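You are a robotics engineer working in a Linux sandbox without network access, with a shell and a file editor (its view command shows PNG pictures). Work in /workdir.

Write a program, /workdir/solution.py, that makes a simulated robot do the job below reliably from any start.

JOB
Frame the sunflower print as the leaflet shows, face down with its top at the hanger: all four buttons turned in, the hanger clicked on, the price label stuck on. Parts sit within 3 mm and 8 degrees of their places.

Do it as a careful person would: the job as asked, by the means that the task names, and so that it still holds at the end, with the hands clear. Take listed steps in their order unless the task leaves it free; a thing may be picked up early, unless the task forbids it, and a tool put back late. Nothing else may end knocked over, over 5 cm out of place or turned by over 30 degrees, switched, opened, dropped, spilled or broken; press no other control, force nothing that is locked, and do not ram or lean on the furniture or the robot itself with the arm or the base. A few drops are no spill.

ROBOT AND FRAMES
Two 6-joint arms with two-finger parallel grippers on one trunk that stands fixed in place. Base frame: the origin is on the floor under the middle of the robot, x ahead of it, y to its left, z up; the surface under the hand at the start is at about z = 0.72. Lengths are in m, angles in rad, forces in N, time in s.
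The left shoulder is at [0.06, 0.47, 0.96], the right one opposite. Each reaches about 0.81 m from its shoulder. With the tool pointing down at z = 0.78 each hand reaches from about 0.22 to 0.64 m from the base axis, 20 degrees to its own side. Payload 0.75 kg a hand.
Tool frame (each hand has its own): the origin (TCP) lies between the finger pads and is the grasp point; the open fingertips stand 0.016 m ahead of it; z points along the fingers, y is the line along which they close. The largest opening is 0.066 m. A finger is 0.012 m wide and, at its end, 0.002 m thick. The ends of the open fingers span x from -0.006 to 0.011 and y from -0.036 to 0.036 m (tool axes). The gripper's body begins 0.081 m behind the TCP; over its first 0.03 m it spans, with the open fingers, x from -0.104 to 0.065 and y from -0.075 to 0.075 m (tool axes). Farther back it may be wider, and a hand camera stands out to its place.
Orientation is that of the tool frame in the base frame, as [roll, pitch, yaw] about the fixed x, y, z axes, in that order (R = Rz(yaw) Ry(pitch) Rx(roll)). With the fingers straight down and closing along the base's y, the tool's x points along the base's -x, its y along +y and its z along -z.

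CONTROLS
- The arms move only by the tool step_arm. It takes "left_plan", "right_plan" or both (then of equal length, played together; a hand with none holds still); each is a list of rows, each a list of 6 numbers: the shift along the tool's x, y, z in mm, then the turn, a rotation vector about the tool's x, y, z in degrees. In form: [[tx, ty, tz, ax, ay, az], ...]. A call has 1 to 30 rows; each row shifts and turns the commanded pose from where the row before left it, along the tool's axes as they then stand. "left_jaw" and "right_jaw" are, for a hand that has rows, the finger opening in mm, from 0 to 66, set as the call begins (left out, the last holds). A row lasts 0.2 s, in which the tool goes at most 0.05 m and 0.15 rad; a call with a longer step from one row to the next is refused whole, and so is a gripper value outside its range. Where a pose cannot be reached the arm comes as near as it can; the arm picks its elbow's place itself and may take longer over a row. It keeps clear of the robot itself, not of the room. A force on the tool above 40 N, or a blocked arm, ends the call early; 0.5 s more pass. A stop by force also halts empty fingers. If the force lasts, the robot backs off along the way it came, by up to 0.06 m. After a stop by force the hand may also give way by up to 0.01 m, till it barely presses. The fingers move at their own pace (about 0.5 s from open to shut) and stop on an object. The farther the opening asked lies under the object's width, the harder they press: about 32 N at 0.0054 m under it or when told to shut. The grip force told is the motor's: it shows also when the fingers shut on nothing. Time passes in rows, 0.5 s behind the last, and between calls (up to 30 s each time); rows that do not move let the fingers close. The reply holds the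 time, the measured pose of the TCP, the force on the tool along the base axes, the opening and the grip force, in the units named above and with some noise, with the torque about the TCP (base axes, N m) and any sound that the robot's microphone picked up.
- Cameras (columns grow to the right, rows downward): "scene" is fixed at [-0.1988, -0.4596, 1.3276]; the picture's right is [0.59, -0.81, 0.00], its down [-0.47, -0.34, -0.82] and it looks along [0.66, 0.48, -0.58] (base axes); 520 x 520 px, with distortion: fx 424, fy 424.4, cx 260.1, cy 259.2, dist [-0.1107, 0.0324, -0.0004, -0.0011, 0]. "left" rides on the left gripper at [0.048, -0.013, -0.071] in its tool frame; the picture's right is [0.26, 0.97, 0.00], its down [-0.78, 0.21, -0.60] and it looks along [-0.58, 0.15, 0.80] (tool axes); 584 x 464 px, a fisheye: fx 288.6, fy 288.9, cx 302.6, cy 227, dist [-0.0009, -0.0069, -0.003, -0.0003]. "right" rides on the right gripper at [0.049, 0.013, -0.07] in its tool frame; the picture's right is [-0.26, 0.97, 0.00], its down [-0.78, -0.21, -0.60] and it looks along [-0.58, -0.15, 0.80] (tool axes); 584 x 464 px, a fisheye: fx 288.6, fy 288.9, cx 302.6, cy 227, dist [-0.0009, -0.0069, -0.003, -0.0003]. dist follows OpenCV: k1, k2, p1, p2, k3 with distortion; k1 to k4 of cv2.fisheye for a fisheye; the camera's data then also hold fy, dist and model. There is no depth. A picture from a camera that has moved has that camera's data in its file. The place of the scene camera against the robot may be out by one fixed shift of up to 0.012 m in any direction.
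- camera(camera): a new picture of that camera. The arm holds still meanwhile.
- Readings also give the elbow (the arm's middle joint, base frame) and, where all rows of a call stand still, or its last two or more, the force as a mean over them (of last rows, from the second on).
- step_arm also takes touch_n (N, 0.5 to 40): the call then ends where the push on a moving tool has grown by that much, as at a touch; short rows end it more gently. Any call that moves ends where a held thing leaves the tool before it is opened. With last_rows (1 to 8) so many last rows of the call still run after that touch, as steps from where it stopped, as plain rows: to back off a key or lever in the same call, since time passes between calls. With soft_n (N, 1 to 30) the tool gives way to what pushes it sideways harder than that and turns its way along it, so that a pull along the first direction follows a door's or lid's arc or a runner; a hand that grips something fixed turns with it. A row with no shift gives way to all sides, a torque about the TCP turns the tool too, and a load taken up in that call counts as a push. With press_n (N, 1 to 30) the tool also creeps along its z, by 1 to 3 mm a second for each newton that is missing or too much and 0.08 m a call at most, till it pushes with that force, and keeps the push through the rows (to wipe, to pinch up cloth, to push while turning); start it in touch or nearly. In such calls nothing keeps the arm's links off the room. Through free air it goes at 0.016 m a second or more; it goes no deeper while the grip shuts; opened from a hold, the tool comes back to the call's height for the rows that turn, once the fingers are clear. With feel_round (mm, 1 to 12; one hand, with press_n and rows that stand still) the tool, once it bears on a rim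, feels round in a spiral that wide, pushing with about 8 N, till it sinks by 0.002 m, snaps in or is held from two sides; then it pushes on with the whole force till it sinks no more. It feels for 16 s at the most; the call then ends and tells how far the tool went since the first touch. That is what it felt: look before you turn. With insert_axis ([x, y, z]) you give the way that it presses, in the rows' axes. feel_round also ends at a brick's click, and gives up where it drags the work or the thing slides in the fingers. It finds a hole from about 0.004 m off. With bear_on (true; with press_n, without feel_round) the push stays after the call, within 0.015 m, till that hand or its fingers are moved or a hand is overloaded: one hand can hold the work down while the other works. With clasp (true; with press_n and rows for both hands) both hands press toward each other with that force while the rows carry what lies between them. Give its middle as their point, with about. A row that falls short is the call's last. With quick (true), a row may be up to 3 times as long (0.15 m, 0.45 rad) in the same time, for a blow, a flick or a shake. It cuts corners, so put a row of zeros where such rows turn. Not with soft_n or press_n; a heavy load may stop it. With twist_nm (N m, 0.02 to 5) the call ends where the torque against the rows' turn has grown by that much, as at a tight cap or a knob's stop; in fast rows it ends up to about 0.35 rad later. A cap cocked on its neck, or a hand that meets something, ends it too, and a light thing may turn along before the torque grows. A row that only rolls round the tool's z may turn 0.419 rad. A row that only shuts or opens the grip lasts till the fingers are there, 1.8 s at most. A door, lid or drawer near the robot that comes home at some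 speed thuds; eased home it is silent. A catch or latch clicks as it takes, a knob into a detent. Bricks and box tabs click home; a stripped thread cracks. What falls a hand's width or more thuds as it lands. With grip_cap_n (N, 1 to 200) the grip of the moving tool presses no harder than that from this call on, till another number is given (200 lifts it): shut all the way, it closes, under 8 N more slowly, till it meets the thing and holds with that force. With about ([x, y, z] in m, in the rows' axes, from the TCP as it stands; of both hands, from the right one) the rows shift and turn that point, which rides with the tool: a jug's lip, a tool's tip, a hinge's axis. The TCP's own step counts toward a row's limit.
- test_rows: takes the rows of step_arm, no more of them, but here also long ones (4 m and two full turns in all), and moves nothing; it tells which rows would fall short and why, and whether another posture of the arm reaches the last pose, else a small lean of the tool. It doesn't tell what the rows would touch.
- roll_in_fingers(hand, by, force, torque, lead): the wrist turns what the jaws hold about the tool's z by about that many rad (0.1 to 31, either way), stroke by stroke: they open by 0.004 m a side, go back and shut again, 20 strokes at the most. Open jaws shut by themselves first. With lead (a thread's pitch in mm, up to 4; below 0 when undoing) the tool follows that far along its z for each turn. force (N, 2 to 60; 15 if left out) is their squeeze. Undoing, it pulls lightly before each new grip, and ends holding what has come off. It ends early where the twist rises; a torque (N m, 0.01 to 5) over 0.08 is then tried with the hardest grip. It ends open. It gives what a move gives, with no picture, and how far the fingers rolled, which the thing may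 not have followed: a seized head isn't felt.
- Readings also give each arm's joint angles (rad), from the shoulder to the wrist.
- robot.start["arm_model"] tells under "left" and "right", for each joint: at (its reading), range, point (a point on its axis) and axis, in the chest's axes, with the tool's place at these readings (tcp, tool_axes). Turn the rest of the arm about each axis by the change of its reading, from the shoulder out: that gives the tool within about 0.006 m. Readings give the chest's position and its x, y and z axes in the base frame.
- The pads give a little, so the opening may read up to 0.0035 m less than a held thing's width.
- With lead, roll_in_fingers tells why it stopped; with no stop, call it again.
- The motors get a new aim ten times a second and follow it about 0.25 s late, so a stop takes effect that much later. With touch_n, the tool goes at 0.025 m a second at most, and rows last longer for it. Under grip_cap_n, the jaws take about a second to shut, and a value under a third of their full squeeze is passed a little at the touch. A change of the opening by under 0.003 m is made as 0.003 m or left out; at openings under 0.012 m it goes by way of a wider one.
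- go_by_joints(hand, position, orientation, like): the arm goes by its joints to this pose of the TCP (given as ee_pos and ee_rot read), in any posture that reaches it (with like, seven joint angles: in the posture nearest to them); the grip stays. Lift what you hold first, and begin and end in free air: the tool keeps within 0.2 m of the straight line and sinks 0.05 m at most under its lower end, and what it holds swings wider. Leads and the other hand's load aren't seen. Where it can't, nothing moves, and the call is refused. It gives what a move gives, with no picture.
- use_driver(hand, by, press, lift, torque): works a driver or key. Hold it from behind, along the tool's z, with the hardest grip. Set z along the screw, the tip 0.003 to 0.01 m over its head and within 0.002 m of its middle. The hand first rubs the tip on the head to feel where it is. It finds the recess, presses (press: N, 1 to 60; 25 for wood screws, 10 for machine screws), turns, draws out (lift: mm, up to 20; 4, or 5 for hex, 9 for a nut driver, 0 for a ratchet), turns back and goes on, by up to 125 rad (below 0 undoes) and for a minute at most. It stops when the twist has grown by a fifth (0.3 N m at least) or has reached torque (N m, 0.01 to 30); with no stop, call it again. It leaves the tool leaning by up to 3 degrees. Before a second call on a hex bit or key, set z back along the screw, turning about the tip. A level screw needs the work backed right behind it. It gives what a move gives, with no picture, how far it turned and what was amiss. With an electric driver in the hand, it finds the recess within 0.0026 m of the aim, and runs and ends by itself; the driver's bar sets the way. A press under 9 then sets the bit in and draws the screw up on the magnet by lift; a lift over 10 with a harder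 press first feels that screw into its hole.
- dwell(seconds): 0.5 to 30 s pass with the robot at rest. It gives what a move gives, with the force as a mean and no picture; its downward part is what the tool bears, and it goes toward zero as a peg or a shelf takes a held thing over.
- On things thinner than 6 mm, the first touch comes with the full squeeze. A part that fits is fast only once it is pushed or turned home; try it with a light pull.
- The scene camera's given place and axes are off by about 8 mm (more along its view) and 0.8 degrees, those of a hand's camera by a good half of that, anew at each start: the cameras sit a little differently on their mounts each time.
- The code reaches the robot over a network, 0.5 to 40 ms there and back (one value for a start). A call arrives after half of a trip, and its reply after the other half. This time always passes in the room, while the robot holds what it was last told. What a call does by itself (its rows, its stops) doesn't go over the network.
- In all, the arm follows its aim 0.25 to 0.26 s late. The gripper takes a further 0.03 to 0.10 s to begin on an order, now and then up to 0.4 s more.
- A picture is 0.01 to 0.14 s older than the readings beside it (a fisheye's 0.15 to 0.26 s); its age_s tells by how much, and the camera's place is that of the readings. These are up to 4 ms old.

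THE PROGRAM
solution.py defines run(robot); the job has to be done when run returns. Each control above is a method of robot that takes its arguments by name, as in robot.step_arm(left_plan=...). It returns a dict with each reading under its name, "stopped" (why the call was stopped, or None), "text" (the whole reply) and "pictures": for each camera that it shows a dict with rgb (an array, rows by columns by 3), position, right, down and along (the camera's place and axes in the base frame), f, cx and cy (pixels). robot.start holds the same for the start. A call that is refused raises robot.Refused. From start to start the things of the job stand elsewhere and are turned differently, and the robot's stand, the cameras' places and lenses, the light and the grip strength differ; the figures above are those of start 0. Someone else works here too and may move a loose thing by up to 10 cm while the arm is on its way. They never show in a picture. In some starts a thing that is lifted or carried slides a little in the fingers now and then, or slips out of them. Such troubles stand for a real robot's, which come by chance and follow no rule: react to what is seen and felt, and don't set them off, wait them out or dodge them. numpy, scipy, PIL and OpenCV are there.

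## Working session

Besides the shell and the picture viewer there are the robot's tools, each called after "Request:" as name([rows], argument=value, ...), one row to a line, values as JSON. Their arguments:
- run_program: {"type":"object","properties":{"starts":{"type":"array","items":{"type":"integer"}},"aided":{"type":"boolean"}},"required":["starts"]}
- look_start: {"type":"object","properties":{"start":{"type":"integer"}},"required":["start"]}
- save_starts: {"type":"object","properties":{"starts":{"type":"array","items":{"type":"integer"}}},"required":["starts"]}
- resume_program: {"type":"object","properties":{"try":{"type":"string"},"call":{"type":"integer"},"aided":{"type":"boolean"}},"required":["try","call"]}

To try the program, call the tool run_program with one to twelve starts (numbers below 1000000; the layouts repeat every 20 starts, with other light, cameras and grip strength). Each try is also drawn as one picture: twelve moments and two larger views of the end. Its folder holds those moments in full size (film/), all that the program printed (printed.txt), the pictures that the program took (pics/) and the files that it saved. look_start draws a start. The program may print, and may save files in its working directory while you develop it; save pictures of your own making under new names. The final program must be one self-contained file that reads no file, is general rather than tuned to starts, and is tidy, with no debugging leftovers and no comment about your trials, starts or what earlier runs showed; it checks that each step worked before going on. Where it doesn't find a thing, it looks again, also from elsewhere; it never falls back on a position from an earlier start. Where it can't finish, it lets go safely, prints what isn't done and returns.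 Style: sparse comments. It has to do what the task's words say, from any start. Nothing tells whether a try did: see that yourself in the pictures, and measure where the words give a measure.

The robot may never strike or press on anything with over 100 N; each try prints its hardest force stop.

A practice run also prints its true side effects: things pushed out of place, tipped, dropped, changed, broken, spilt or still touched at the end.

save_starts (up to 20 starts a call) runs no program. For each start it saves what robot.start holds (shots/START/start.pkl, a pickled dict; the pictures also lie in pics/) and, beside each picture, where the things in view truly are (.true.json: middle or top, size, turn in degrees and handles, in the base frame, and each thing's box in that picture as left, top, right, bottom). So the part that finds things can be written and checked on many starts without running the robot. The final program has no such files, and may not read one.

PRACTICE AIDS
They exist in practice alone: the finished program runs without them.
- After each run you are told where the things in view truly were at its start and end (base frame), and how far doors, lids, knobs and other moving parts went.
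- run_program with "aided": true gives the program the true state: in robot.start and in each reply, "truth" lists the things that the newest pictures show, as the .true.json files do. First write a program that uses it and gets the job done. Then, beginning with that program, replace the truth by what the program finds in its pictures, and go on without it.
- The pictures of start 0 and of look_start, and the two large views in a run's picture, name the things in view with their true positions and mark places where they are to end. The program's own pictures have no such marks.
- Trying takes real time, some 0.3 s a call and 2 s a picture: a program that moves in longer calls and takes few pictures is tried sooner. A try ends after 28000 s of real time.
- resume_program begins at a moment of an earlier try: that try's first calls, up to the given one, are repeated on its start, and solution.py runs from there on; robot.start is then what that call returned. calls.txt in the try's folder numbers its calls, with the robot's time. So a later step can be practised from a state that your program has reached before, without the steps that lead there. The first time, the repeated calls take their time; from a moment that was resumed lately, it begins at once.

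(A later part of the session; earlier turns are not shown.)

```bash
cd /workdir && cat src/a_geom.py src/b_arm.py
```

```text
"""Frame the sunflower print with two arms, guided by the cameras on their hands."""
import itertools
from contextlib import suppress

import cv2
import numpy as np
from scipy.sparse.csgraph import dijkstra
from scipy.spatial import cKDTree
from scipy.spatial.transform import Rotation

MM = 0.001
DEG = np.pi / 180
TABLE = 0.72
X, Y, Z = np.eye(3)


class Trouble(Exception):
    """A step did not go as it should."""


# ---------------------------------------------------------------- geometry

def length(v):
    return np.linalg.norm(v, axis=-1)


def unit(v):
    v = np.asarray(v, float)
    return v / (length(v)[..., None] + 1e-12)


def pose(R=np.eye(3), p=(0, 0, 0)):
    T = np.eye(4)
    T[:3, :3], T[:3, 3] = R, p
    return T


def shift(x=0.0, y=0.0, z=0.0):
    return pose(p=(x, y, z))


def turn(vector):
    return pose(Rotation.from_rotvec(vector).as_matrix())


def flat(x, y, yaw, z=TABLE):
    return shift(x, y, z) @ turn(Z * yaw)


def yaw_of(T):
    return np.arctan2(T[1, 0], T[0, 0])


def facing(z, y, p=(0, 0, 0)):
    z = unit(z)
    x = unit(np.cross(y, z))
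    return pose(np.c_[x, np.cross(z, x), z], p)


def heading(azimuth, elevation):
    return np.array([np.cos(azimuth) * np.cos(elevation), np.sin(azimuth) * np.cos(elevation), np.sin(elevation)])


def inv(T):
    return pose(T[:3, :3].T, -T[:3, :3].T @ T[:3, 3])


def apply(T, P):
    return np.asarray(P, float) @ T[:3, :3].T + T[:3, 3]


def nudge(T, step):
    return T @ shift(*step[:3]) @ turn(step[3:])


def change(A, B):
    D = inv(A) @ B
    return np.r_[D[:3, 3], Rotation.from_matrix(D[:3, :3]).as_rotvec()]


def between(poses, step):
    """Poses at even steps along straight lines through the given ones."""
    way = []
    for a, b in zip(poses, poses[1:]):
        whole = change(a, b)
        n = int(max(length(whole[:3]), 0.15 * length(whole[3:])) / step) + 1
        way += [nudge(a, whole * (k + 1) / n) for k in range(n)]
    return way


def about(point, vector):
    return shift(*point) @ turn(vector) @ shift(*-np.asarray(point))


def adjoint(T):
    R = T[:3, :3]
    return np.block([[R, np.cross(T[:3, 3], R.T).T], [np.zeros((3, 3)), R]])


def spin(axis, angle):
    i, j = (axis + 1) % 3, (axis + 2) % 3
    R = np.zeros(np.shape(angle) + (3, 3))
    R[..., axis, axis] = 1
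    R[..., i, i] = R[..., j, j] = np.cos(angle)
    R[..., j, i], R[..., i, j] = np.sin(angle), -np.sin(angle)
    return R


def slab(near, far):
    """Corners of a solid between two sections (z, x0, x1, y0, y1) given in mm."""
    return MM * np.array([[[(x, y, s[0]) for y in s[3:5]] for x in s[1:3]] for s in (near, far)])


def block(x0, x1, y0, y1, z0, z1):
    return slab((z0, x0, x1, y0, y1), (z1, x0, x1, y0, y1))


def skin(solid, step):
    """Points spread over the surface of a solid."""
    counts = [int(np.ceil(length(np.diff(solid, axis=k)).max() / step)) + 1 for k in range(3)]
    weights = [np.linspace((1, 0), (0, 1), n) for n in counts]
    points = np.einsum('ia,jb,kc,abcx->ijkx', *weights, solid)
    outer = np.ones(counts, bool)
    outer[1:-1, 1:-1, 1:-1] = False
    return points[outer]


def outside(solid, P):
    """How far points lie outside an upright block."""
    return np.maximum(solid[0, 0, 0] - P, P - solid[1, 1, 1]).max(-1)


# ---------------------------------------------------------------- the arms

UPPER, CRANK, FORE, HAND = np.hypot(0.3, 0.06), np.arctan2(0.06, 0.3), 0.3, 0.2
LOWEST = np.array([-2.0, -1.7, 0.6, -2.98, 0.25, -2.98])
HIGHEST = np.array([2.0, 1.15, 2.95, 2.98, 2.12, 2.98])
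EFFORT = np.array([1.0, 1.0, 1.0, 0.5, 0.5, 0.3])
PULSE_GAIN = np.array([0.4, 0.8, 0.5, 0.35, 0.35, 0.35])
PULSE_FLOOR = np.array([1.2, 1.3, 1.5, 0.4, 0.4, 0.4])
STIFFNESS = np.array([200.0, 200.0, 250.0, 45.0, 60.0, 10.0])
OPEN = 66 * MM
TIP = MM * np.array([4.0, 0.0, 16.0])

FINGER = [(16, -1.5, 9.5, 0, 2), (-26, -17, 17, 3, 20), (-55, -26, 33, 6, 31), (-81, -26, 33, 6, 42)]
PALM = [block(-32, 32, -75, 75, -115, -81), block(-104, 0, -28, 28, -150, -81),
        block(0, 66, -38, 38, -140, -72), block(-35, 35, -40, 40, -215, -115)]
FOREARM = block(-32, 32, -42, 42, -30, 300)
BLINKERS = [block(-26, 12, 31, 75, -40, 17), block(-26, 12, -75, -31, -40, 17)]
PEDESTAL = block(-75, 75, -75, 75, -240, 40)
DECK = block(-400, 182, -700, 700, 600, 842)


def hand_solids(gap):
    finger = [slab(a, b) + Y * gap / 2 for a, b in zip(FINGER, FINGER[1:])]
    return finger + [part * (1, -1, 1) for part in finger] + PALM


def lowest(T):
    """Midway between the fingertips' corners that lie lowest in this pose."""
    return TIP - X * 5.5 * MM * np.clip(20 * T[2, 0], -1, 1)


def links(shoulder, q):
    """Place and axes of forearm and hand, for one set of joint angles or for many."""
    q = np.moveaxis(np.asarray(q), -1, 0)
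    base = spin(2, q[0])
    elbow = shoulder + UPPER * (base @ spin(1, q[1] + CRANK))[..., 2]
    fore = base @ spin(1, q[1] + q[2])
    hand = fore @ spin(2, q[3]) @ spin(1, q[4]) @ spin(2, q[5])
    return fore, elbow, hand, elbow + FORE * fore[..., 2] + HAND * hand[..., 2]


def forward(shoulder, q):
    return pose(*links(shoulder, q)[2:])


def backward(shoulder, T):
    w = T[:3, 3] - HAND * T[:3, 2] - shoulder
    bend = np.arccos(np.clip((w @ w - UPPER ** 2 - FORE ** 2) / (2 * UPPER * FORE), -1, 1))
    lean = np.arctan2(np.hypot(w[0], w[1]), w[2]) - np.arctan2(FORE * np.sin(bend), UPPER + FORE * np.cos(bend))
    swing = np.arctan2(w[1], w[0])
    M = (spin(2, swing) @ spin(1, lean + bend)).T @ T[:3, :3]
    return np.array([swing, lean - CRANK, bend + CRANK, np.arctan2(M[1, 2], M[0, 2]),
                     np.arccos(np.clip(M[2, 2], -1, 1)), np.arctan2(M[2, 1], -M[2, 0])])


def leeway(q):
    return np.minimum(q - LOWEST, HIGHEST - q).min(-1)


def passable(path):
    """Whether the joints can go on from the first of these angles through the others."""
    return leeway(np.array(path[1:])).min() > -0.07 and np.abs(np.diff(path, axis=0)).max() < 0.6


class Arm:
    """One arm. Poses are those of the real fingers: the readings corrected by what the camera has shown."""

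    def __init__(self, robot, side, things):
        self.robot, self.side, self.things = robot, side, things
        self.sign = 1 if side == 'left' else -1
        self.shoulder = np.array([0.06, 0.47 * self.sign, 0.96])
        self.bias, self.floor = np.zeros(6), np.zeros((2, 6))
        self.other = self.load = self.source = None
        self.casts, self.level = [], 188.0
        self.jaw, self.snapped = OPEN, False
        self.read(robot.start)
        self.lens = inv(self.told) @ camera_pose(robot.start['pictures'][side])
        self.aim = self.told
        self.forget()

    def forget(self):
        """Drop the calibration."""
        self.offset, self.fingers, self.mount, self.outline = np.zeros(6), np.eye(4), self.lens, None

    def read(self, reply):
        side = self.side
        self.told = pose(Rotation.from_euler('xyz', reply[side + '_ee_rot']).as_matrix(), reply[side + '_ee_pos'])
        self.raw = backward(self.shoulder, self.told)
        self.gap = reply[side + '_finger_gap']

    @property
    def q(self):
        return self.raw + self.offset

    @property
    def pose(self):
        return self.at(self.q)

    def at(self, q):
        return forward(self.shoulder, q) @ self.fingers

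    def joints(self, T):
        return backward(self.shoulder, T @ inv(self.fingers))

    def solids(self):
        fore, elbow = links(self.shoulder, self.q)[:2]
        return [apply(self.pose, part) for part in hand_solids(self.gap)] + [apply(pose(fore, elbow), FOREARM)]

    def hull(self):
        return cKDTree(np.concatenate([skin(part, 0.025) for part in self.solids()]))

    def clearance(self, Q, skip=(), jaw=None, alone=False):
        """Least distance of arm and load from the room and the other arm, for each set of joint angles."""
        fore, elbow, hand, tcp = links(self.shoulder, np.atleast_2d(Q))
        local = [skin(part, 0.025) for part in hand_solids(self.jaw if jaw is None else jaw)]
        thing, grip = self.load or (None, None)
        if thing:
            local += [apply(grip, skin(part, 0.025)) for part in thing.solids]
        local = apply(self.fingers, np.concatenate(local))
        P = np.concatenate([local @ hand.transpose(0, 2, 1) + tcp[:, None],
                            skin(FOREARM, 0.05) @ fore.transpose(0, 2, 1) + elbow[:, None]], 1).astype(np.float32)
        room = P[..., 2].min(1) - TABLE
        blocks = [(t.pose, part) for t in self.things if t.known and t is not thing and t not in skip
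                  for part in t.bulk]
        blocks += [(pose(p=arm.shoulder), PEDESTAL) for arm in (self, self.other)] + [(shift(), DECK)]
        for T, part in blocks:
            room = np.minimum(room, outside(part, apply(inv(T), P)).min(1))
        if alone:
            return room
        return np.minimum(room, self.other.hull().query(P, distance_upper_bound=0.08)[0].min(1) - 0.015)

    def sync(self):
        """Make the commanded pose a known one."""
        for x, z in ((0, 0), (10, 10), (-10, 10), (20, 30)):
            T = shift(x * MM, 0, z * MM) @ forward(self.shoulder, self.raw - self.drag(self.q)[0])
            try:
                self.hear(self.robot.go_by_joints(hand=self.side, position=T[:3, 3].tolist(),
                                                  orientation=Rotation.from_matrix(T[:3, :3]).as_euler('xyz').tolist()))
            except self.robot.Refused:
                continue
            self.aim = T
            return
        raise Trouble('the %s arm is stuck' % self.side)

    def hear(self, reply):
        self.read(reply)
        self.other.read(reply)
        if any(line.startswith('heard') and 'snap' in line for line in reply['text'].splitlines()):
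            self.snapped = self.other.snapped = True

    def play(self, aims, jaw=None):
        """Send joint aims as rows. Tells whether all of them ran."""
        self.jaw = self.jaw if jaw is None else jaw
        rows, poses = [], [self.aim]
        for q in aims:
            last = poses[-1]
            whole = change(last, forward(self.shoulder, q - self.offset))
            parts = int(max(length(whole[:3]) / 0.048, length(whole[3:]) / 0.145)) + 1
            poses += [nudge(last, whole * (k + 1) / parts) for k in range(parts)]
        for a, b in zip(poses, poses[1:]):
            rows.append((change(a, b) / np.repeat([MM, DEG], 3)).tolist())
        for k in range(0, len(rows), 30):
            try:
                reply = self.robot.step_arm(**{self.side + '_plan': rows[k:k + 30], self.side + '_jaw': self.jaw / MM})
            except self.robot.Refused as refusal:
                raise Trouble('the %s arm refused a move: %s' % (self.side, refusal)) from refusal
            self.hear(reply)
            self.aim = poses[min(k + 30, len(rows))]
            if reply['stopped'] or 'out of reach' in reply['text']:
                self.sync()
                return False
        return True

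    def drag(self, q):
        """How far the joints sag past their aims at these angles, and how far friction holds them back."""
        fore, _, hand, tcp = links(np.zeros(3), q)
        reach, lever = length((tcp - 0.1 * hand[:, 2])[:2]), np.cross(hand[:, 2], -Z)
        sag = [-1.4, 60 * reach - 2, 3, 10 * lever @ fore[:, 2], 6 * lever @ fore @ spin(2, q[3])[:, 1], 0]
        return MM * np.array(sag) + self.bias, MM * np.array([2.5, 7 + 28 * reach, 6.8, 1.8, 3.3, 2.5])

    def follow(self, path, jaw=None, free=True):
        """Run through joint angles, each aim led by the friction that the joint has to overcome.
        Moves through free air also refine the estimate of the sag."""
        path = np.array([self.q] + list(path))
        ahead = path[np.minimum(np.arange(1, len(path)) + 1, len(path) - 1)]
        behind = path[np.maximum(np.arange(1, len(path)) - 3, 0)]
        lead = np.tanh((ahead - behind) / (3 * MM))
        sag, friction = np.moveaxis([self.drag(q) for q in path[1:]], 1, 0)
        aims = path[1:] - sag + friction * lead
        done = self.play(list(aims) + [aims[-1], path[-1] - sag[-1]], jaw)
        if done and free:
            self.bias += 0.4 * np.clip(self.q - path[-1], -0.012, 0.012) * np.abs(lead[-1])
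        return done

    def line(self, goal, step=0.01, jaw=None, free=True):
        return self.through(between([self.pose, goal], step), jaw, free)

    def through(self, poses, jaw=None, free=True):
        path = [self.joints(T) for T in poses]
        if not passable([self.q, *path]):
            raise Trouble('the %s arm cannot follow that line' % self.side)
        return self.follow(path, jaw, free)

    def jacobian(self, point=TIP):
        q = self.q
        return np.array([apply(self.at(q + 1e-4 * e), point) - apply(self.at(q), point) for e in np.eye(6)]).T / 1e-4

    def strain(self, force):
        """How far the joints' aims must lie past their angles for the fingertips to push with that force."""
        give = force @ self.jacobian() / STIFFNESS
        return give + np.clip(give, -self.drag(self.q)[1], self.drag(self.q)[1])

    def press(self, forces):
        """Push down where the fingertips rest, harder and harder until something snaps."""
        rest = self.q - self.drag(self.q)[0]
        for force in forces:
            if not self.play([rest + self.strain(-Z * force)] * 5) or self.snapped:
                break
        self.play([rest] * 2)

    def grip(self, jaw, rows=3):
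        self.play([self.q - self.drag(self.q)[0]] * rows, jaw)

    def settle(self, goal, point=TIP, within=0.5 * MM, tries=8):
        """Work a point of the hand onto its place by short pulses, which move a sticking joint a little."""
        for _ in range(tries):
            q, miss = self.q, apply(goal, point) - apply(self.pose, point)
            wrist = (self.joints(goal) - q)[3:]
            wrist[np.abs(wrist) < 6 * MM] = 0
            if length(miss) < within and not wrist.any():
                break
            J = self.jacobian(point)
            want = np.r_[np.linalg.solve(J[:, :3], miss - J[:, 3:] @ wrist), wrist]
            step = np.clip(want, -0.02, 0.02) * (np.abs(want) * length(J.T) > within / 2.5)
            step[3:] = np.clip(wrist, -0.02, 0.02)
            way, (sag, friction) = ((step > 0).astype(int), np.arange(6)), self.drag(q)
            pulse = np.sign(step) * np.maximum(PULSE_FLOOR * friction + self.floor[way], 0) + step / PULSE_GAIN
            if not self.play([q - sag + pulse, q - sag + step]):
                break
            short = np.abs(step) - (self.q - q) * np.sign(step)
            self.floor[way] = np.clip(self.floor[way] + np.clip(0.5 * short / PULSE_GAIN, -0.004, 0.004), -0.012, 0.012)

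    def route(self, goal, margin, skip=()):
        """Corners of a free way in joint space, from a roadmap whose edges are checked on demand."""
        ends = np.array([self.q, goal])
        slack = np.maximum(margin - self.clearance(ends, skip) + 2 * MM, 0)

        def free(a, b):
            Q = np.linspace(a, b, int(length((b - a) * EFFORT) / 0.03) + 3)
            near = np.exp(-length((Q[:, None] - ends) * EFFORT) / 0.15) @ slack
            return (self.clearance(Q, skip) > margin - near).all()

        if free(*ends):
            return ends
        random = np.random.default_rng(0)
        for spread in (0.25, 0.5, 0.9):
            mix = random.uniform(size=(150, 1))
            nodes = mix * ends[0] + (1 - mix) * ends[1] + random.normal(size=(150, 6)) * spread
            nodes = nodes[leeway(nodes) > 0]
            nodes = np.r_[ends, nodes[self.clearance(nodes, skip) > margin + 0.01]]
            cost = length((nodes[:, None] - nodes) * EFFORT) + 0.1
            cost[0, 1] = cost[1, 0] = np.inf
            sound = set()
            for _ in range(120):
                far, before = dijkstra(cost, indices=1, return_predecessors=True)
                if np.isinf(far[0]):
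                    break
                way = [0]
                while way[-1] != 1:
                    way.append(before[way[-1]])
                for a, b in zip(way, way[1:]):
                    if (a, b) not in sound and not free(nodes[a], nodes[b]):
                        cost[a, b] = cost[b, a] = np.inf
                        break
                    sound.add((a, b))
                else:
                    return nodes[way]
        raise Trouble('no free way for the %s arm' % self.side)

    def travel(self, goal, jaw=None, margin=0.02, skip=()):
        self.jaw = self.jaw if jaw is None else jaw
        if leeway(goal) < -0.05:
            raise Trouble('the %s arm cannot reach that far' % self.side)
        for _ in range(2):
            corners = self.route(goal, margin, skip)
            path, pace = [], 0.07 if self.load else 0.1
            for a, b in zip(corners, corners[1:]):
                n = int(length((b - a) * np.maximum(EFFORT, 0.8)) / pace * 1.25) + 2
                s = np.arange(1, n + 1) / n
                path += list(a + (s - 0.1 * np.sin(2 * np.pi * s))[:, None] * (b - a))
            if self.follow(path) or np.abs(self.q - goal).max() < 0.06:
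                return
        raise Trouble('the %s arm was stopped on its way' % self.side)

    def park(self):
        home = self.joints(facing(-Z, Y, (0.3, 0.38 * self.sign, 0.99)))
        if np.abs(self.q - home).max() > 0.1:
            self.travel(home)

    def ease(self, poses, skip=(), jaw=None, margin=0.008):
        """How comfortably the arm passes through these poses; below zero if it cannot."""
        Q = np.array([self.joints(T) for T in poses])
        spare = leeway(Q).min()
        if spare < 0 or np.abs(np.diff(Q, axis=0)).max(initial=0) > 1.5:
            return -1.0
        room = self.clearance(Q, skip, jaw, alone=True).min() - margin
        return min(spare, 0.5) + 15 * min(room, 0.02) if room > 0 else room

    def look(self):
        return View(self, self.robot.camera(camera=self.side)['pictures'][self.side])

    def vantage(self, points, azimuth, elevation, distance, roll=None, skip=(), margin=0.02):
        """Joint angles from which the camera has a free view of some points, as nearly from that direction as can be."""
        camera = inv(self.fingers) @ self.mount
        sight = inv(facing(SIGHT, Y, camera[:3, 3]))
        points = np.atleast_2d(points)
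        middle, wanted, now = points.mean(0), heading(azimuth, elevation), self.q
        rival, options = self.other.hull(), []
        for da, de, far in itertools.product((0, -20, 20, -45, 45, -80, 80), (0, -12, 12, -25), (1, 1.25, 1.6)):
            way = heading(azimuth + da * DEG, elevation + de * DEG)
            eye = middle + way * distance * far
            if rival.query(np.linspace(eye, middle + 0.04 * way, 12))[0].min() < 0.02:
                continue
            for angle in np.arange(0, 360, 30) * DEG:
                T = facing(-way, heading(angle, 0), eye) @ sight
                q = self.joints(T)
                if leeway(q) > 0:
                    rays = unit(apply(inv(T @ camera), points))
                    hidden = shadowed(apply(inv(T), points), camera[:3, 3], BLINKERS)
                    hidden |= (rays[:, 2] < 0.6) | (np.abs(rays[:, 1]) > 0.65)
                    cost = 2.5 * length(way - wanted) + 1.5 * (far - 1) + 3 * max(0.25 - leeway(q), 0) + 4 * hidden.mean()
                    cost += 0.15 * length((q - now) * EFFORT) + (0 if roll is None else 0.3 * abs(q[5] - roll))
                    options.append((cost, q))
        Q = np.array([q for _, q in sorted(options, key=lambda option: option[0])])
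        for k in range(0, len(Q), 40):
            free = self.clearance(Q[k:k + 40], skip) > margin
            if free.any():
                return Q[k + free.argmax()]
        raise Trouble('the %s camera finds no place to look from' % self.side)
```

```bash
cd /workdir && cat src/c_vision.py
```

```text
# ---------------------------------------------------------------- seeing

WOOD = np.array([225.0, 188.0, 120.0])
SIGHT = unit((-0.24, 0.0, 1.0))
FINGER_LINES = MM * np.array([[(8.9, 0.01, 16.2), (-1.1, -0.21, 15.75)], [(-0.77, -0.35, 17.7), (-23.0, 5.83, -43.3)],
                              [(16.64, 20.18, -26.3), (7.74, 1.19, 17.7)]])


def camera_pose(picture):
    u, _, v = np.linalg.svd(np.c_[picture['right'], picture['down'], picture['along']])
    return pose(u @ v, picture['position'])


def sample(image, uv):
    flat_uv = uv.reshape(-1, uv.shape[-2], 2).astype(np.float32)
    out = cv2.remap(image, flat_uv, None, cv2.INTER_LINEAR, borderMode=cv2.BORDER_REPLICATE)
    return out.reshape(uv.shape[:-1] + image.shape[2:])


def ramp(value, low, high):
    return np.clip((value - low) / (high - low), 0, 1)


def strung(a, b, step=3 * MM, trim=0.04):
    """Points along an edge, and its direction at each."""
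    s = np.linspace(trim, 1 - trim, max(int(length(b - a) / step), 3))[:, None]
    return a + s * (b - a), np.tile(unit(b - a), (len(s), 1))


def shadowed(P, eye, solids):
    """Which points are hidden from the eye by upright blocks."""
    low, high = (np.array([part[k, k, k] for part in solids]) for k in (0, 1))
    ray = np.where(np.abs(eye - P) < 1e-9, 1e-9, eye - P)[:, None]
    a, b = (low + 2e-4 - P[:, None]) / ray, (high - 2e-4 - P[:, None]) / ray
    enter, leave = np.minimum(a, b).max(2), np.maximum(a, b).min(2)
    return ((leave > np.maximum(enter, 0)) & (enter < 1)).any(1)


class View:
    """A picture from a hand's fisheye camera, with its colours set by those of the table."""

    def __init__(self, arm, picture):
        self.arm = arm
        self.focal = np.array([picture['f'], picture.get('fy', picture['f'])])
        self.centre = np.array([picture['cx'], picture['cy']])
        self.bend = np.r_[picture['dist'][3::-1], 1.0]
        self.raw = backward(arm.shoulder, camera_pose(picture) @ inv(arm.lens))
        self.gap = arm.gap
        self.rival = arm.other.solids()
        self.rgb = np.asarray(picture['rgb'], np.float32)
        self.place()
        self.balance()

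    def balance(self):
        """The colour cast is learnt from the camera's first pictures; the brightness is set anew for each."""
        arm, smooth = self.arm, cv2.GaussianBlur(self.rgb, (0, 0), 2)[self.free] + 1
        r, g, b = np.log(smooth / np.median(arm.casts or [WOOD], axis=0)).T
        slack, burnt = 1 if arm.casts else 2.2, smooth[:, 0] > 248
        wood = (np.abs(b - g) < 0.16 * slack) & ((np.abs(r - g) < 0.07 * slack) | burnt) & (smooth[:, 1] > 110)
        if (wood & ~burnt).sum() > 15000 and len(arm.casts) < 7:
            colour = np.median(smooth[wood & ~burnt], axis=0)
            arm.casts.append(colour / colour[1])
        if wood.sum() > 4000:
            arm.level = np.median(smooth[wood, 1])
        cast = np.median(arm.casts or [WOOD], axis=0)
        self.rgb *= np.float32(WOOD / cast * cast[1] / arm.level)

    def place(self):
        arm = self.arm
        q = self.raw + arm.offset
        self.pose = forward(arm.shoulder, q) @ arm.mount
        rows, columns = self.rgb.shape[:2]
        mask = np.zeros((rows, columns), np.uint8)
        cv2.circle(mask, (columns // 2, rows // 2), columns // 2, 1, -1)
        mask[:4] = mask[-4:] = mask[:, :4] = mask[:, -4:] = 0
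        own = [apply(arm.at(q), part) for part in hand_solids(self.gap)[:6]]
        for part in own + self.rival:
            P = apply(inv(self.pose), skin(part, 0.01))
            P = P[P[:, 2] > 0.2 * length(P)]
            if len(P) > 3:
                cv2.fillConvexPoly(mask, cv2.convexHull(self.pixels(P).round().astype(np.int32)), 0)
        self.free = cv2.erode(mask, np.ones((5, 5), np.uint8)) > 0

    def colours(self):
        """Brightness relative to the table, and the logarithms of red and blue over green."""
        r, g, b = np.moveaxis(cv2.GaussianBlur(self.rgb, (0, 0), 1) + 4, -1, 0)
        return g / WOOD[1], np.log(r / g), np.log(b / g)

    def pixels(self, P):
        side = np.hypot(P[..., 0], P[..., 1]) + 1e-12
        angle = np.arctan2(side, P[..., 2])
        radius = angle * np.polyval(self.bend, np.minimum(angle ** 2, 2.5))
        return P[..., :2] * (radius / side)[..., None] * self.focal + self.centre

    def project(self, P):
        return self.pixels(apply(inv(self.pose), P))

    def sees(self, uv):
        return sample(self.free.astype(np.float32), uv) > 0.99

    def crossings(self, image, P, D, sign, reach):
        """Find the edges near the camera-frame points P, running along D, that brighten to the side given by sign."""
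        uv = self.pixels(P)
        along = unit(self.pixels(P + D * MM) - uv)
        across = along[:, ::-1] * (1, -1)
        s = np.arange(-reach - 1.5, reach + 1.6, 0.5)
        line = uv[:, None] + s[:, None] * across[:, None]
        profile = sum(sample(image, line + k * along[:, None]) for k in (-1.2, 0, 1.2)) / 3
        rise = (profile[:, 4:] - profile[:, :-4]) * sign[:, None]
        peak = (rise[:, 1:-1] >= rise[:, :-2]) & (rise[:, 1:-1] > rise[:, 2:])
        worth = peak * np.sqrt(np.maximum(rise[:, 1:-1], 0)) * (1 - 0.4 * (s[3:-3] / reach) ** 2)
        row, k = np.arange(len(uv)), worth.argmax(1)
        a, b, c = rise[row, k], rise[row, k + 1], rise[row, k + 2]
        at = s[k + 3] + 0.25 * np.clip((a - c) / np.minimum(a - 2 * b + c, -1e-6), -1, 1)
        return uv, across, at, b * (worth[row, k] > 0)

    def equations(self, image, T, P, D, sign, reach, faint):
        """Normal equations for a step of the camera-frame pose T toward the edges seen, and the share that fits."""
        C = apply(T, P)
        uv, across, at, rise = self.crossings(image, C, D @ T[:3, :3].T, sign, reach)
        slope = np.stack([((self.pixels(C + 1e-5 * e) - uv) * across).sum(1) for e in T[:3, :3].T], 1) / 1e-5
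        J = np.c_[slope, np.cross(P, slope)]
        weight = ramp(rise, faint, 4 * faint) / (1 + (at / max(reach / 4, 0.5)) ** 2)
        return J.T @ (J * weight[:, None]), J.T @ (at * weight), (rise > faint) & (np.abs(at) < 1)

    def clues(self, thing, reach, blockers=()):
        T = inv(self.pose) @ thing.pose
        eye = inv(T)[:3, 3]
        P, D, sign = thing.edges(eye)
        if not len(P):
            return np.zeros((6, 6)), np.zeros(6), np.zeros(0, bool)
        keep = ~shadowed(P, eye, thing.solids) & self.sees(self.pixels(apply(T, P)))
        for other in blockers:
            if other is not thing:
                B = inv(other.pose) @ thing.pose
                keep &= ~shadowed(apply(B, P), apply(B, eye), other.solids)
        if keep.sum() < 6:
            return np.zeros((6, 6)), np.zeros(6), np.zeros(0, bool)
        image = self.rgb @ np.float32(thing.shade(eye))
        return self.equations(image, T, P[keep], D[keep], sign[keep], reach, thing.faint)


def fit(thing, views, spread, reaches=(6, 4, 3, 2, 2), blockers=()):
    """Move the thing's pose onto its edges in the views. Returns the share of them that are seen where they belong."""
    start, prior = thing.pose, np.diag(np.asarray(spread, float) ** -2)
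    for reach in np.repeat(reaches, 2):
        A, b, hits = zip(*(view.clues(thing, reach, blockers) for view in views))
        thing.firmness = sum(A) + prior
        thing.pose = nudge(thing.pose, np.linalg.solve(thing.firmness, sum(b) - prior @ change(start, thing.pose)))
    hits = np.concatenate(hits)
    return hits.sum() / max(len(hits), thing.least)


def likeliest(fits):
    """Of fits that begin with their shares, the best; the first, which is the expected one, wins a near tie."""
    return max(fits, key=lambda option: np.sum(option[0]) + 0.05 * (option is fits[0]))


def fit_together(things, spreads, own, other, reaches=(10, 6, 4, 3, 2, 1.5)):
    """Fit things in the views of both hands. The other hand's camera is placed by what it sees."""
    n, origin = len(things), things[0].pose
    starts, eye, drift = [thing.pose for thing in things], other.pose, np.zeros(6)
    prior = np.diag(np.concatenate([*spreads, np.repeat([3 * MM, 0.01], 3)]) ** -2)
    for reach in np.repeat(reaches, 2):
        A, hits = prior.copy(), [[] for _ in things]
        b = -prior @ np.concatenate([change(T, thing.pose) for T, thing in zip(starts, things)] + [drift])
        for (k, thing), view in itertools.product(enumerate(things), (own, other)):
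            J = np.eye(6, 6 * n + 6, 6 * k)
            J[:, -6:] = adjoint(inv(thing.pose) @ origin) * (view is other)
            firmness, pull, hit = view.clues(thing, reach, things)
            A, b = A + J.T @ firmness @ J, b + J.T @ pull
            hits[k].extend(hit)
        steps = np.linalg.solve(A, b).reshape(-1, 6)
        for thing, step in zip(things, steps):
            thing.pose = nudge(thing.pose, step)
        drift += steps[-1]
        other.pose = origin @ inv(nudge(origin, drift)) @ eye
    return [sum(hit) / max(len(hit), thing.least) for hit, thing in zip(hits, things)]


def search(thing, views, centre, radius, yaws, grid=3 * MM, seen=0.25):
    """Best place on the table for the thing's pattern of coloured marks, and how well it scores from 0 to 1."""
    P, weight = thing.marks()
    border = int(length(P[:, :2]).max() / grid) + 2
    nx, ny = (2 * int(r / grid) + 1 for r in np.broadcast_to(radius, 2))
    xs, ys = (c + grid * (np.arange(n + 2 * border) - border - n // 2) for c, n in zip(centre, (nx, ny)))
    tints = [np.dstack([thing.tint(view.colours()) * view.free, view.free]).astype(np.float32) for view in views]
    layers = {}
    for z in set(P[:, 2]):
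        plane = np.stack(np.broadcast_arrays(xs[:, None], ys, TABLE + z), -1)
        layers[z] = sum(sample(tint, view.project(plane)) for tint, view in zip(tints, views))
    best = (-1.0, None)
    for yaw in yaws:
        cells = np.rint(apply(turn(Z * yaw), P)[:, :2] / grid).astype(int) + border
        sums = np.zeros((2, nx, ny, 2), np.float32)
        for (i, j), z, w in zip(cells, P[:, 2], weight):
            sums[int(w < 0)] += abs(w) * layers[z][i:i + nx, j:j + ny]
        enough = seen * len(views) * np.array([weight[weight > 0].sum(), -weight[weight < 0].sum()])
        share = sums[..., 0] / np.maximum(sums[..., 1], enough[:, None, None])
        score = cv2.GaussianBlur(share[0] - share[1], (3, 3), 0)
        i, j = np.unravel_index(score.argmax(), score.shape)
        if score[i, j] > best[0]:
            best = (score[i, j], flat(xs[i + border], ys[j + border], yaw))
    return best


def finger_mount(arm, views):
    """Where the camera sits relative to the fingers, from their outline in the mean of several pictures."""
    view = views[-1]
    image = 16 * np.sqrt(np.mean([v.rgb.mean(2) for v in views], axis=0))
    lines = [strung(*((line + Y * view.gap / 2) * (1, s, 1)), step=1.5 * MM) + (-s,)
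             for s in (1, -1) for line in FINGER_LINES]
    P, D = (np.concatenate([line[k] for line in lines]) for k in (0, 1))
    sign = np.concatenate([[line[2]] * len(line[0]) for line in lines])
    start = inv(shift(-2 * MM, 0, 2 * MM) @ arm.lens)
    steps = MM * np.array(list(itertools.product(np.arange(-18, 19, 1.5), range(-15, 16), np.arange(-21, 22, 1.5))))
    C = apply(start, P[::3] + steps[:, None])
    uv = view.pixels(C)
    across = unit(view.pixels(C + D[::3] @ start[:3, :3].T * MM) - uv)[..., ::-1] * (1, -1) * sign[::3, None]
    smooth = cv2.GaussianBlur(image, (0, 0), 1.5)
    contrast = np.sqrt(np.maximum(sample(smooth, uv + 2.5 * across) - sample(smooth, uv - 2.5 * across), 0))
    T = start @ shift(*steps[contrast.mean(1).argmax()])
    prior = np.diag(np.repeat([5 * MM, 0.1 * DEG], 3) ** -2)
    for reach in (6, 6, 4, 3, 2, 2):
        A, b, hits = view.equations(image, T, P, D, sign, reach, 6)
        T = nudge(T, np.linalg.solve(A + prior, b - prior @ change(start, T)))
    note('fingers', hits.mean(), change(arm.lens, inv(T)) / MM)
    if hits.mean() < 0.6:
        raise Trouble('the %s camera does not make out its fingers' % arm.side)
    return inv(T)


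def calibrate(arms, sightings, frame):
    """Set the joint offsets, camera mounts and the frame's place that best explain the sightings of the frame.
    Returns the largest error left, in standard deviations."""
    spread = np.r_[np.tile(np.repeat([0.02, 5 * MM], 6), 2), 0.1, 0.1, 0.3]
    slack = np.diag(np.repeat([0.4 * MM, 1.5 * MM], 3) ** 2)
    roots = [np.linalg.cholesky(np.linalg.inv(slack + np.linalg.inv(firmness))).T for *_, firmness in sightings]

    def unpack(x):
        return ({arm: (x[12 * k:12 * k + 6], nudge(arm.lens, x[12 * k + 6:12 * k + 12])) for k, arm in enumerate(arms)},
                flat(*frame.centre[:2] + x[24:26], yaw_of(frame.pose) + x[26]))

    def errors(x):
        model, place = unpack(x)
        out = [root @ change(seen, inv(forward(arm.shoulder, raw + model[arm][0]) @ model[arm][1]) @ place)
               for root, (arm, raw, seen, _) in zip(roots, sightings)]
        for arm in arms:
            if arm.outline is not None:
                out.append(change(np.eye(4), model[arm][1] @ inv(arm.outline)) / np.repeat([1 * MM, 6 * MM], 3))
        return np.array(out)

    x = np.zeros(len(spread))
    for k in range(6):
        e = errors(x)
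        J = np.stack([(errors(x + 1e-6 * d) - e) / 1e-6 for d in np.eye(len(x))], -1)
        weight = 1 / np.sqrt(1 + (length(e)[:, None] / 5) ** 2 * (k > 1))
        J, e = (J * weight[..., None]).reshape(-1, len(x)), (e * weight).ravel()
        x -= np.linalg.solve(J.T @ J + np.diag(spread ** -2), J.T @ e + x * spread ** -2)
    worst = length(errors(x)).max()
    note('calibrated', length(errors(x)).round(1))
    model, frame.pose = unpack(x)
    for arm in arms:
        arm.offset, arm.mount = model[arm]
        if arm.outline is not None:
            arm.fingers = arm.mount @ inv(arm.outline)
    return worst
```

```bash
cd /workdir && cat src/d_things.py
```

```text
# ---------------------------------------------------------------- the things

def corners(width, height, z, y=0.0):
    return MM * np.array([(sx * width / 2, y + sy * height / 2, z) for sx, sy in ((-1, -1), (1, -1), (1, 1), (-1, 1))])


def outline(points, step=3 * MM):
    """Points and directions round a polygon, which runs anticlockwise when seen from above."""
    P, D = zip(*(strung(a, b, step) for a, b in zip(points, np.roll(points, -1, axis=0))))
    return np.concatenate(P), np.concatenate(D)


def ring(outer, inner, z0, z1):
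    (W, H), (w, h) = np.array(outer) / 2, np.array(inner) / 2
    return [block(-W, -w, -H, H, z0, z1), block(w, W, -H, H, z0, z1),
            block(-W, W, -H, -h, z0, z1), block(-W, W, h, H, z0, z1)]


def pattern(inside, around):
    inside, around = np.concatenate(inside), np.concatenate(around)
    return np.r_[inside, around].round(4), np.r_[np.ones(len(inside)), -np.ones(len(around))]


class Thing:
    """Something on the table: its pose, the blocks it is made of, and how it shows in a picture."""
    contrast, faint, least = (-1 / 3,) * 3, 8, 40

    def __init__(self, name, solids, T=None):
        self.name, self.solids, self.bulk = name, solids, solids
        self.pose, self.known = T, T is not None

    @property
    def centre(self):
        return self.pose[:3, 3]

    def stand(self, T):
        self.pose, self.known = T, True

    def shade(self, eye):
        """Weights of red, green and blue that make it brighter than what is around it."""
        return self.contrast


class Frame(Thing):
    OUTER, REBATE, WINDOW, TOP, LIP = (150.9, 201.0), (103.3, 153.15), (92.0, 141.9), 16.0, 5.7
    least = 300
    PLATE = corners(48.3, 14.25, 16.2, -91.6)

    def __init__(self):
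        Thing.__init__(self, 'frame', ring(self.OUTER, self.REBATE, 0, self.TOP)
                       + ring(self.OUTER, self.WINDOW, 0, self.LIP))
        self.bulk = [block(-76, 76, -101, 101, 0, 28)]
        self.filled = []

    @property
    def floor(self):
        """Height of what lies in the rebate."""
        return self.LIP * MM + sum(sheet.thickness for sheet in self.filled)

    def edges(self, eye):
        rims = [(corners(*self.OUTER, self.TOP), 0.2, -1, 0, 1), (corners(*self.OUTER, 0), 0, 1, -2, 0),
                (self.PLATE, 0, -1, 0, -1)]
        rims.append((corners(*self.REBATE, self.TOP), 0.0, -1, -0.2 - 0.1 * len(self.filled), 1))
        if not self.filled:
            rims += [(corners(*self.WINDOW, self.LIP), 0.0, -1, -0.7, 1), (corners(*self.WINDOW, 0), 0, -1, 0, -1)]
        found = []
        for points, above, outer_sign, below, inner_sign in rims:
            P, D = outline(points)
            outward = (unit(eye - P) * np.cross(D, Z)).sum(1)
            sign = outer_sign * (outward > above) + inner_sign * (outward <= below)
            found.append(np.c_[P, D, sign][sign != 0])
        found = np.concatenate(found)
        return found[:, :3], found[:, 3:6], found[:, 6]

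    def tint(self, colours):
        bright, red, blue = colours
        return ramp(bright, 0.68, 0.55) * ramp(blue - red, -0.3, -0.15)

    def marks(self):
        rail = outline(corners(127, 177, self.TOP), 0.008)[0]
        plate = (np.abs(rail[:, 0]) < 0.024) & (rail[:, 1] < 0)
        return pattern([rail[~plate]], [rail[plate], rail[plate], outline(corners(180, 230, self.TOP), 0.016)[0],
                                        outline(corners(66, 116, self.TOP), 0.01)[0]])


class Button(Thing):
    """x from its rivet along its tab, which carries a fin."""
    contrast, faint, least = (0, 1, -1), 6, 20

    def __init__(self, side, x, y, parked):
        Thing.__init__(self, side + ' button', [block(5, 17, -1.5, 1.5, 1.5, 11)])
        self.seat, self.angle = flat(x * MM, y * MM, parked * DEG, Frame.TOP * MM), 0.0

    def edges(self, eye):
        side = MM * np.array([(-3, -4.6, 1.5), (16, -3.8, 1.5)])
        rivet = MM * np.array([2.9 * heading(-angle, 0) + 2 * Z for angle in np.arange(0, 360, 45) * DEG])
        lines = strung(*side, MM), strung(*side[::-1] * (1, -1, 1), MM), outline(rivet)
        P, D = (np.concatenate(part) for part in zip(*lines))
        return P, D, np.ones(len(P))


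class Holder(Thing):
    """The block that a sheet stands in; when it is empty, its slot shows."""

    def __init__(self, name):
        Thing.__init__(self, 'holder of the ' + name, [block(-62, 62, -34, 34, 0, 22)])
        self.home = None

    def tint(self, colours):
        return ramp(colours[0] / cv2.morphologyEx(colours[0], cv2.MORPH_CLOSE, np.ones((11, 11))), 0.7, 0.4)

    def marks(self):
        slot = MM * np.array([(x, 0, 22) for x in range(-48, 49, 6)])
        return pattern([slot], [outline(corners(116, 14, 22), 0.008)[0]])


class Sheet(Thing):
    """Glass, mat, print or backing: x across, y toward the top, z out of the face."""
    SIZE = (102.0, 152.0)
    UPRIGHT = shift(z=82 * MM) @ turn(X * np.pi / 2)

    def __init__(self, name, thickness, contrast, tint, window=None, laid=(0.5, 0.5, -0.4)):
        half = thickness / 2
        solids = ring(self.SIZE, window, -half, half) if window else [block(-51, 51, -76, 76, -half, half)]
        Thing.__init__(self, name, solids)
        self.thickness, self.contrast, self.tint, self.window = thickness * MM, contrast, tint, window
        self.holder, self.arm, self.laid = Holder(name), None, laid
        self.least, self.faint = 180 if window else 100, 5

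    def stand(self, T):
        self.pose, self.holder.pose = T @ self.UPRIGHT, T
        self.known = self.holder.known = True

    def edges(self, eye):
        P, D = outline(corners(*self.SIZE, 0))
        if self.window:
            inner = outline(corners(*self.window, 0)[::-1])
            P, D = np.r_[P, inner[0]], np.r_[D, inner[1]]
        beside = ((eye - P) * np.cross(D, Z)).sum(1) > 0
        up, clear = np.sign(eye[2]), np.abs(unit(eye - P)[:, 2]) > 0.3
        P = P + np.outer(np.where(beside, -up, up) * self.thickness / 2, Z)
        return P[clear], D[clear], np.full(clear.sum(), up)

    def marks(self):
        def standing(xs, zs):
            return MM * np.array([(x, 0, z) for x in xs for z in zs])
        heights = (45, 70, 95, 120, 150)
        inside = [standing((-43, 43), heights), standing((-22, 0, 22), (150,))]
        around = [standing((-60, 60), heights), standing((-40, -13, 13, 40), (168,))]
        (around if self.window else inside).append(standing((-22, 22), (45, 70, 95, 120)))
        return pattern(inside, around)


class Print(Sheet):
    """Its face shows a picture within a white border."""

    def shade(self, eye):
        return (-1, 1, 0) if eye[2] > 0 else self.contrast

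    def edges(self, eye):
        if eye[2] < 0:
            return Sheet.edges(self, eye)
        P, D = outline(corners(94, 144, 1))
        clear = unit(eye - P)[:, 2] > 0.3
        return P[clear], D[clear], np.ones(clear.sum())


def glass_tint(colours):
    bright, red, blue = colours
    greenish = ramp(red + 0.4 * blue, -0.07, -0.12) * ramp(blue, -0.08, -0.16) * ramp(blue, -0.75, -0.6)
    return greenish * ramp(bright, 0.4, 0.5)


def mat_tint(colours):
    bright, red, blue = colours
    return ramp(bright, 0.55, 0.68) * ramp(abs(red + 0.02), 0.14, 0.08) * ramp(abs(blue + 0.05), 0.16, 0.1)


def print_tint(colours):
    bright, red, blue = colours
    return ramp(bright, 0.2, 0.4) * np.maximum(ramp(red, -0.15, -0.25) * ramp(blue, -0.15, -0.05), ramp(blue, -0.8, -1.0))


def backing_tint(colours):
    bright, red, blue = colours
    return ramp(bright, 0.72, 0.6) * ramp(red, 0.22, 0.29) * ramp(blue, -0.75, -0.6)


class Feeder(Thing):
    """The label's feeder; the label lies on it, with its lower end past the front."""
    HEIGHT = 75.0

    def __init__(self):
        Thing.__init__(self, 'label feeder', [block(-60, 60, -59, 59, 0, self.HEIGHT)])

    def tint(self, colours):
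        bright, _, blue = colours
        return ramp(bright, 0.6, 0.8) * ramp(blue, -0.22, -0.14)

    def marks(self):
        return pattern([outline(corners(40, 65, self.HEIGHT, -45), 0.008)[0]],
                       [outline(corners(62, 87, self.HEIGHT, -45), 0.008)[0]])


class Leaflet(Thing):
    def __init__(self):
        Thing.__init__(self, 'leaflet', [block(-210, 210, -97 + 0.5 * z, 97, 0, z + 34) for z in range(0, 265, 33)])

    def tint(self, colours):
        bright, red, blue = colours
        return ramp(bright, 0.6, 0.75) * ramp(abs(red - 0.04), 0.1, 0.06) * ramp(abs(blue + 0.13), 0.14, 0.08)

    def marks(self):
        def face(xs, zs):
            return MM * np.array([(x, 0.5 * z - 97, z) for x in xs for z in zs])
        across = np.linspace(-200, 200, 15)
        return pattern([face(across, (8, 60, 120)), face((-200, 200), (30, 90, 150))],
                       [face(across, (0,)) - 0.012 * Y, face((-224, 224), (8, 30, 60, 90, 120, 150))])


def brass(colours):
    _, red, blue = colours
    return ramp(blue + 0.5 * red, -0.5, -0.72) * ramp(red, 0.0, 0.1)


class Hanger(Thing):
    """x along its plate, z from the pegs toward the bridge."""
    ON_SIDE = shift(z=5 * MM) @ turn(X * np.pi / 2)
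    ACROSS = MM * np.array([[(-9, -5, 11), (9, -5, 11)], [(9, 5, 11), (-9, 5, 11)], [(9, 4.2, 0), (-9, 4.2, 0)]])
    faint, least = 5, 40

    def __init__(self):
        Thing.__init__(self, 'picture hanger', [block(-20, 20, -5, 5, 0, 1.5), block(-11, 11, -5, 5, 9.5, 11),
                                                block(-11, -9, -5, 5, 0, 11), block(9, 11, -5, 5, 0, 11)])
        self.bulk, self.tint, self.home = [block(-20, 20, -5, 5, -6, 11)], brass, None

    def in_hand(self, eye):
        """Seen from the hand that holds it, its lit top stands out from the shadow under the bridge."""
        return self.pose[2, 2] > 0.6 and eye[1] > 0 and np.hypot(4 * eye[0], length(eye)) < 0.14

    def shade(self, eye):
        return (0, 0.7, -1) if self.in_hand(eye) else (0.45, 0, -1)

    def edges(self, eye):
        if self.in_hand(eye):
            P, D = (np.concatenate(part) for part in zip(*(strung(*line, MM) for line in self.ACROSS)))
            return P, D, np.ones(len(P))
        found = []
        for part, axis, i, j in itertools.product(self.solids, range(3), (0, 1), (0, 1)):
            a, b = np.moveaxis(part, axis, 2)[i, j]
            faces = np.delete([Z, X, Y], axis, 0) * [[2 * i - 1], [2 * j - 1]]
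            if np.prod(faces @ (eye - a)) < 0 and length(b - a) > 3 * MM:
                P, D = strung(a, b, MM, 0.1)
                left = unit(np.cross(eye - P, D))
                sign = -np.sign(left @ faces.sum(0))
                beside = P - 0.6 * MM * left * sign[:, None]
                clear = ~shadowed(beside + 0.05 * unit(P - eye), eye, self.solids)
                found.append(np.c_[P, D, sign][clear])
        found = np.concatenate(found)
        return found[:, :3], found[:, 3:6], found[:, 6]

    def marks(self):
        plate = [(x, -0.7, z) for x in (-18, -14, -5, 5, 14, 18) for z in (4, 7)]
        bridge = [(x, y, z) for x, y in ((-10, -6), (-9, -10), (0, -10), (9, -10), (10, -6)) for z in (4, 7)]
        beside = MM * np.array([(x, y, 5) for x in (-19, 19) for y in (-9, -12)])
        return pattern([MM * np.array(plate + bridge)], [outline(corners(60, 40, 5, -4), 0.008)[0], beside])


class Label(Thing):
    """x across, y toward its red heading, z out of its face. Its lower third, the tab, bends when it is held."""
    SIZE = (50.0, 75.0)
    ON_FEEDER = shift(0, -45 * MM, 75.3 * MM)
    CREASE, HEAD = -12.5 * MM * Y, 37.5 * MM * Y
    contrast, least, held = (0.3, 0, 0.7), 50, False

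    def __init__(self):
        Thing.__init__(self, 'price label', [block(-25, 25, -37.5, 37.5, -0.2, -0.1)])

    def tab(self, bend):
        return about(self.CREASE, -X * bend)

    def edges(self, eye):
        band = strung(*MM * np.array([(25, 22.5, 0), (-25, 22.5, 0)]), 2 * MM)
        P, D = (np.concatenate(part) for part in zip(outline(corners(*self.SIZE, 0), 2 * MM), band))
        tab = P[:, 1] < self.CREASE[1] + 2 * MM
        clear = (unit(eye - P)[:, 2] > 0.3) & ~(tab & self.held)
        return P[clear], D[clear], np.ones(clear.sum())
```

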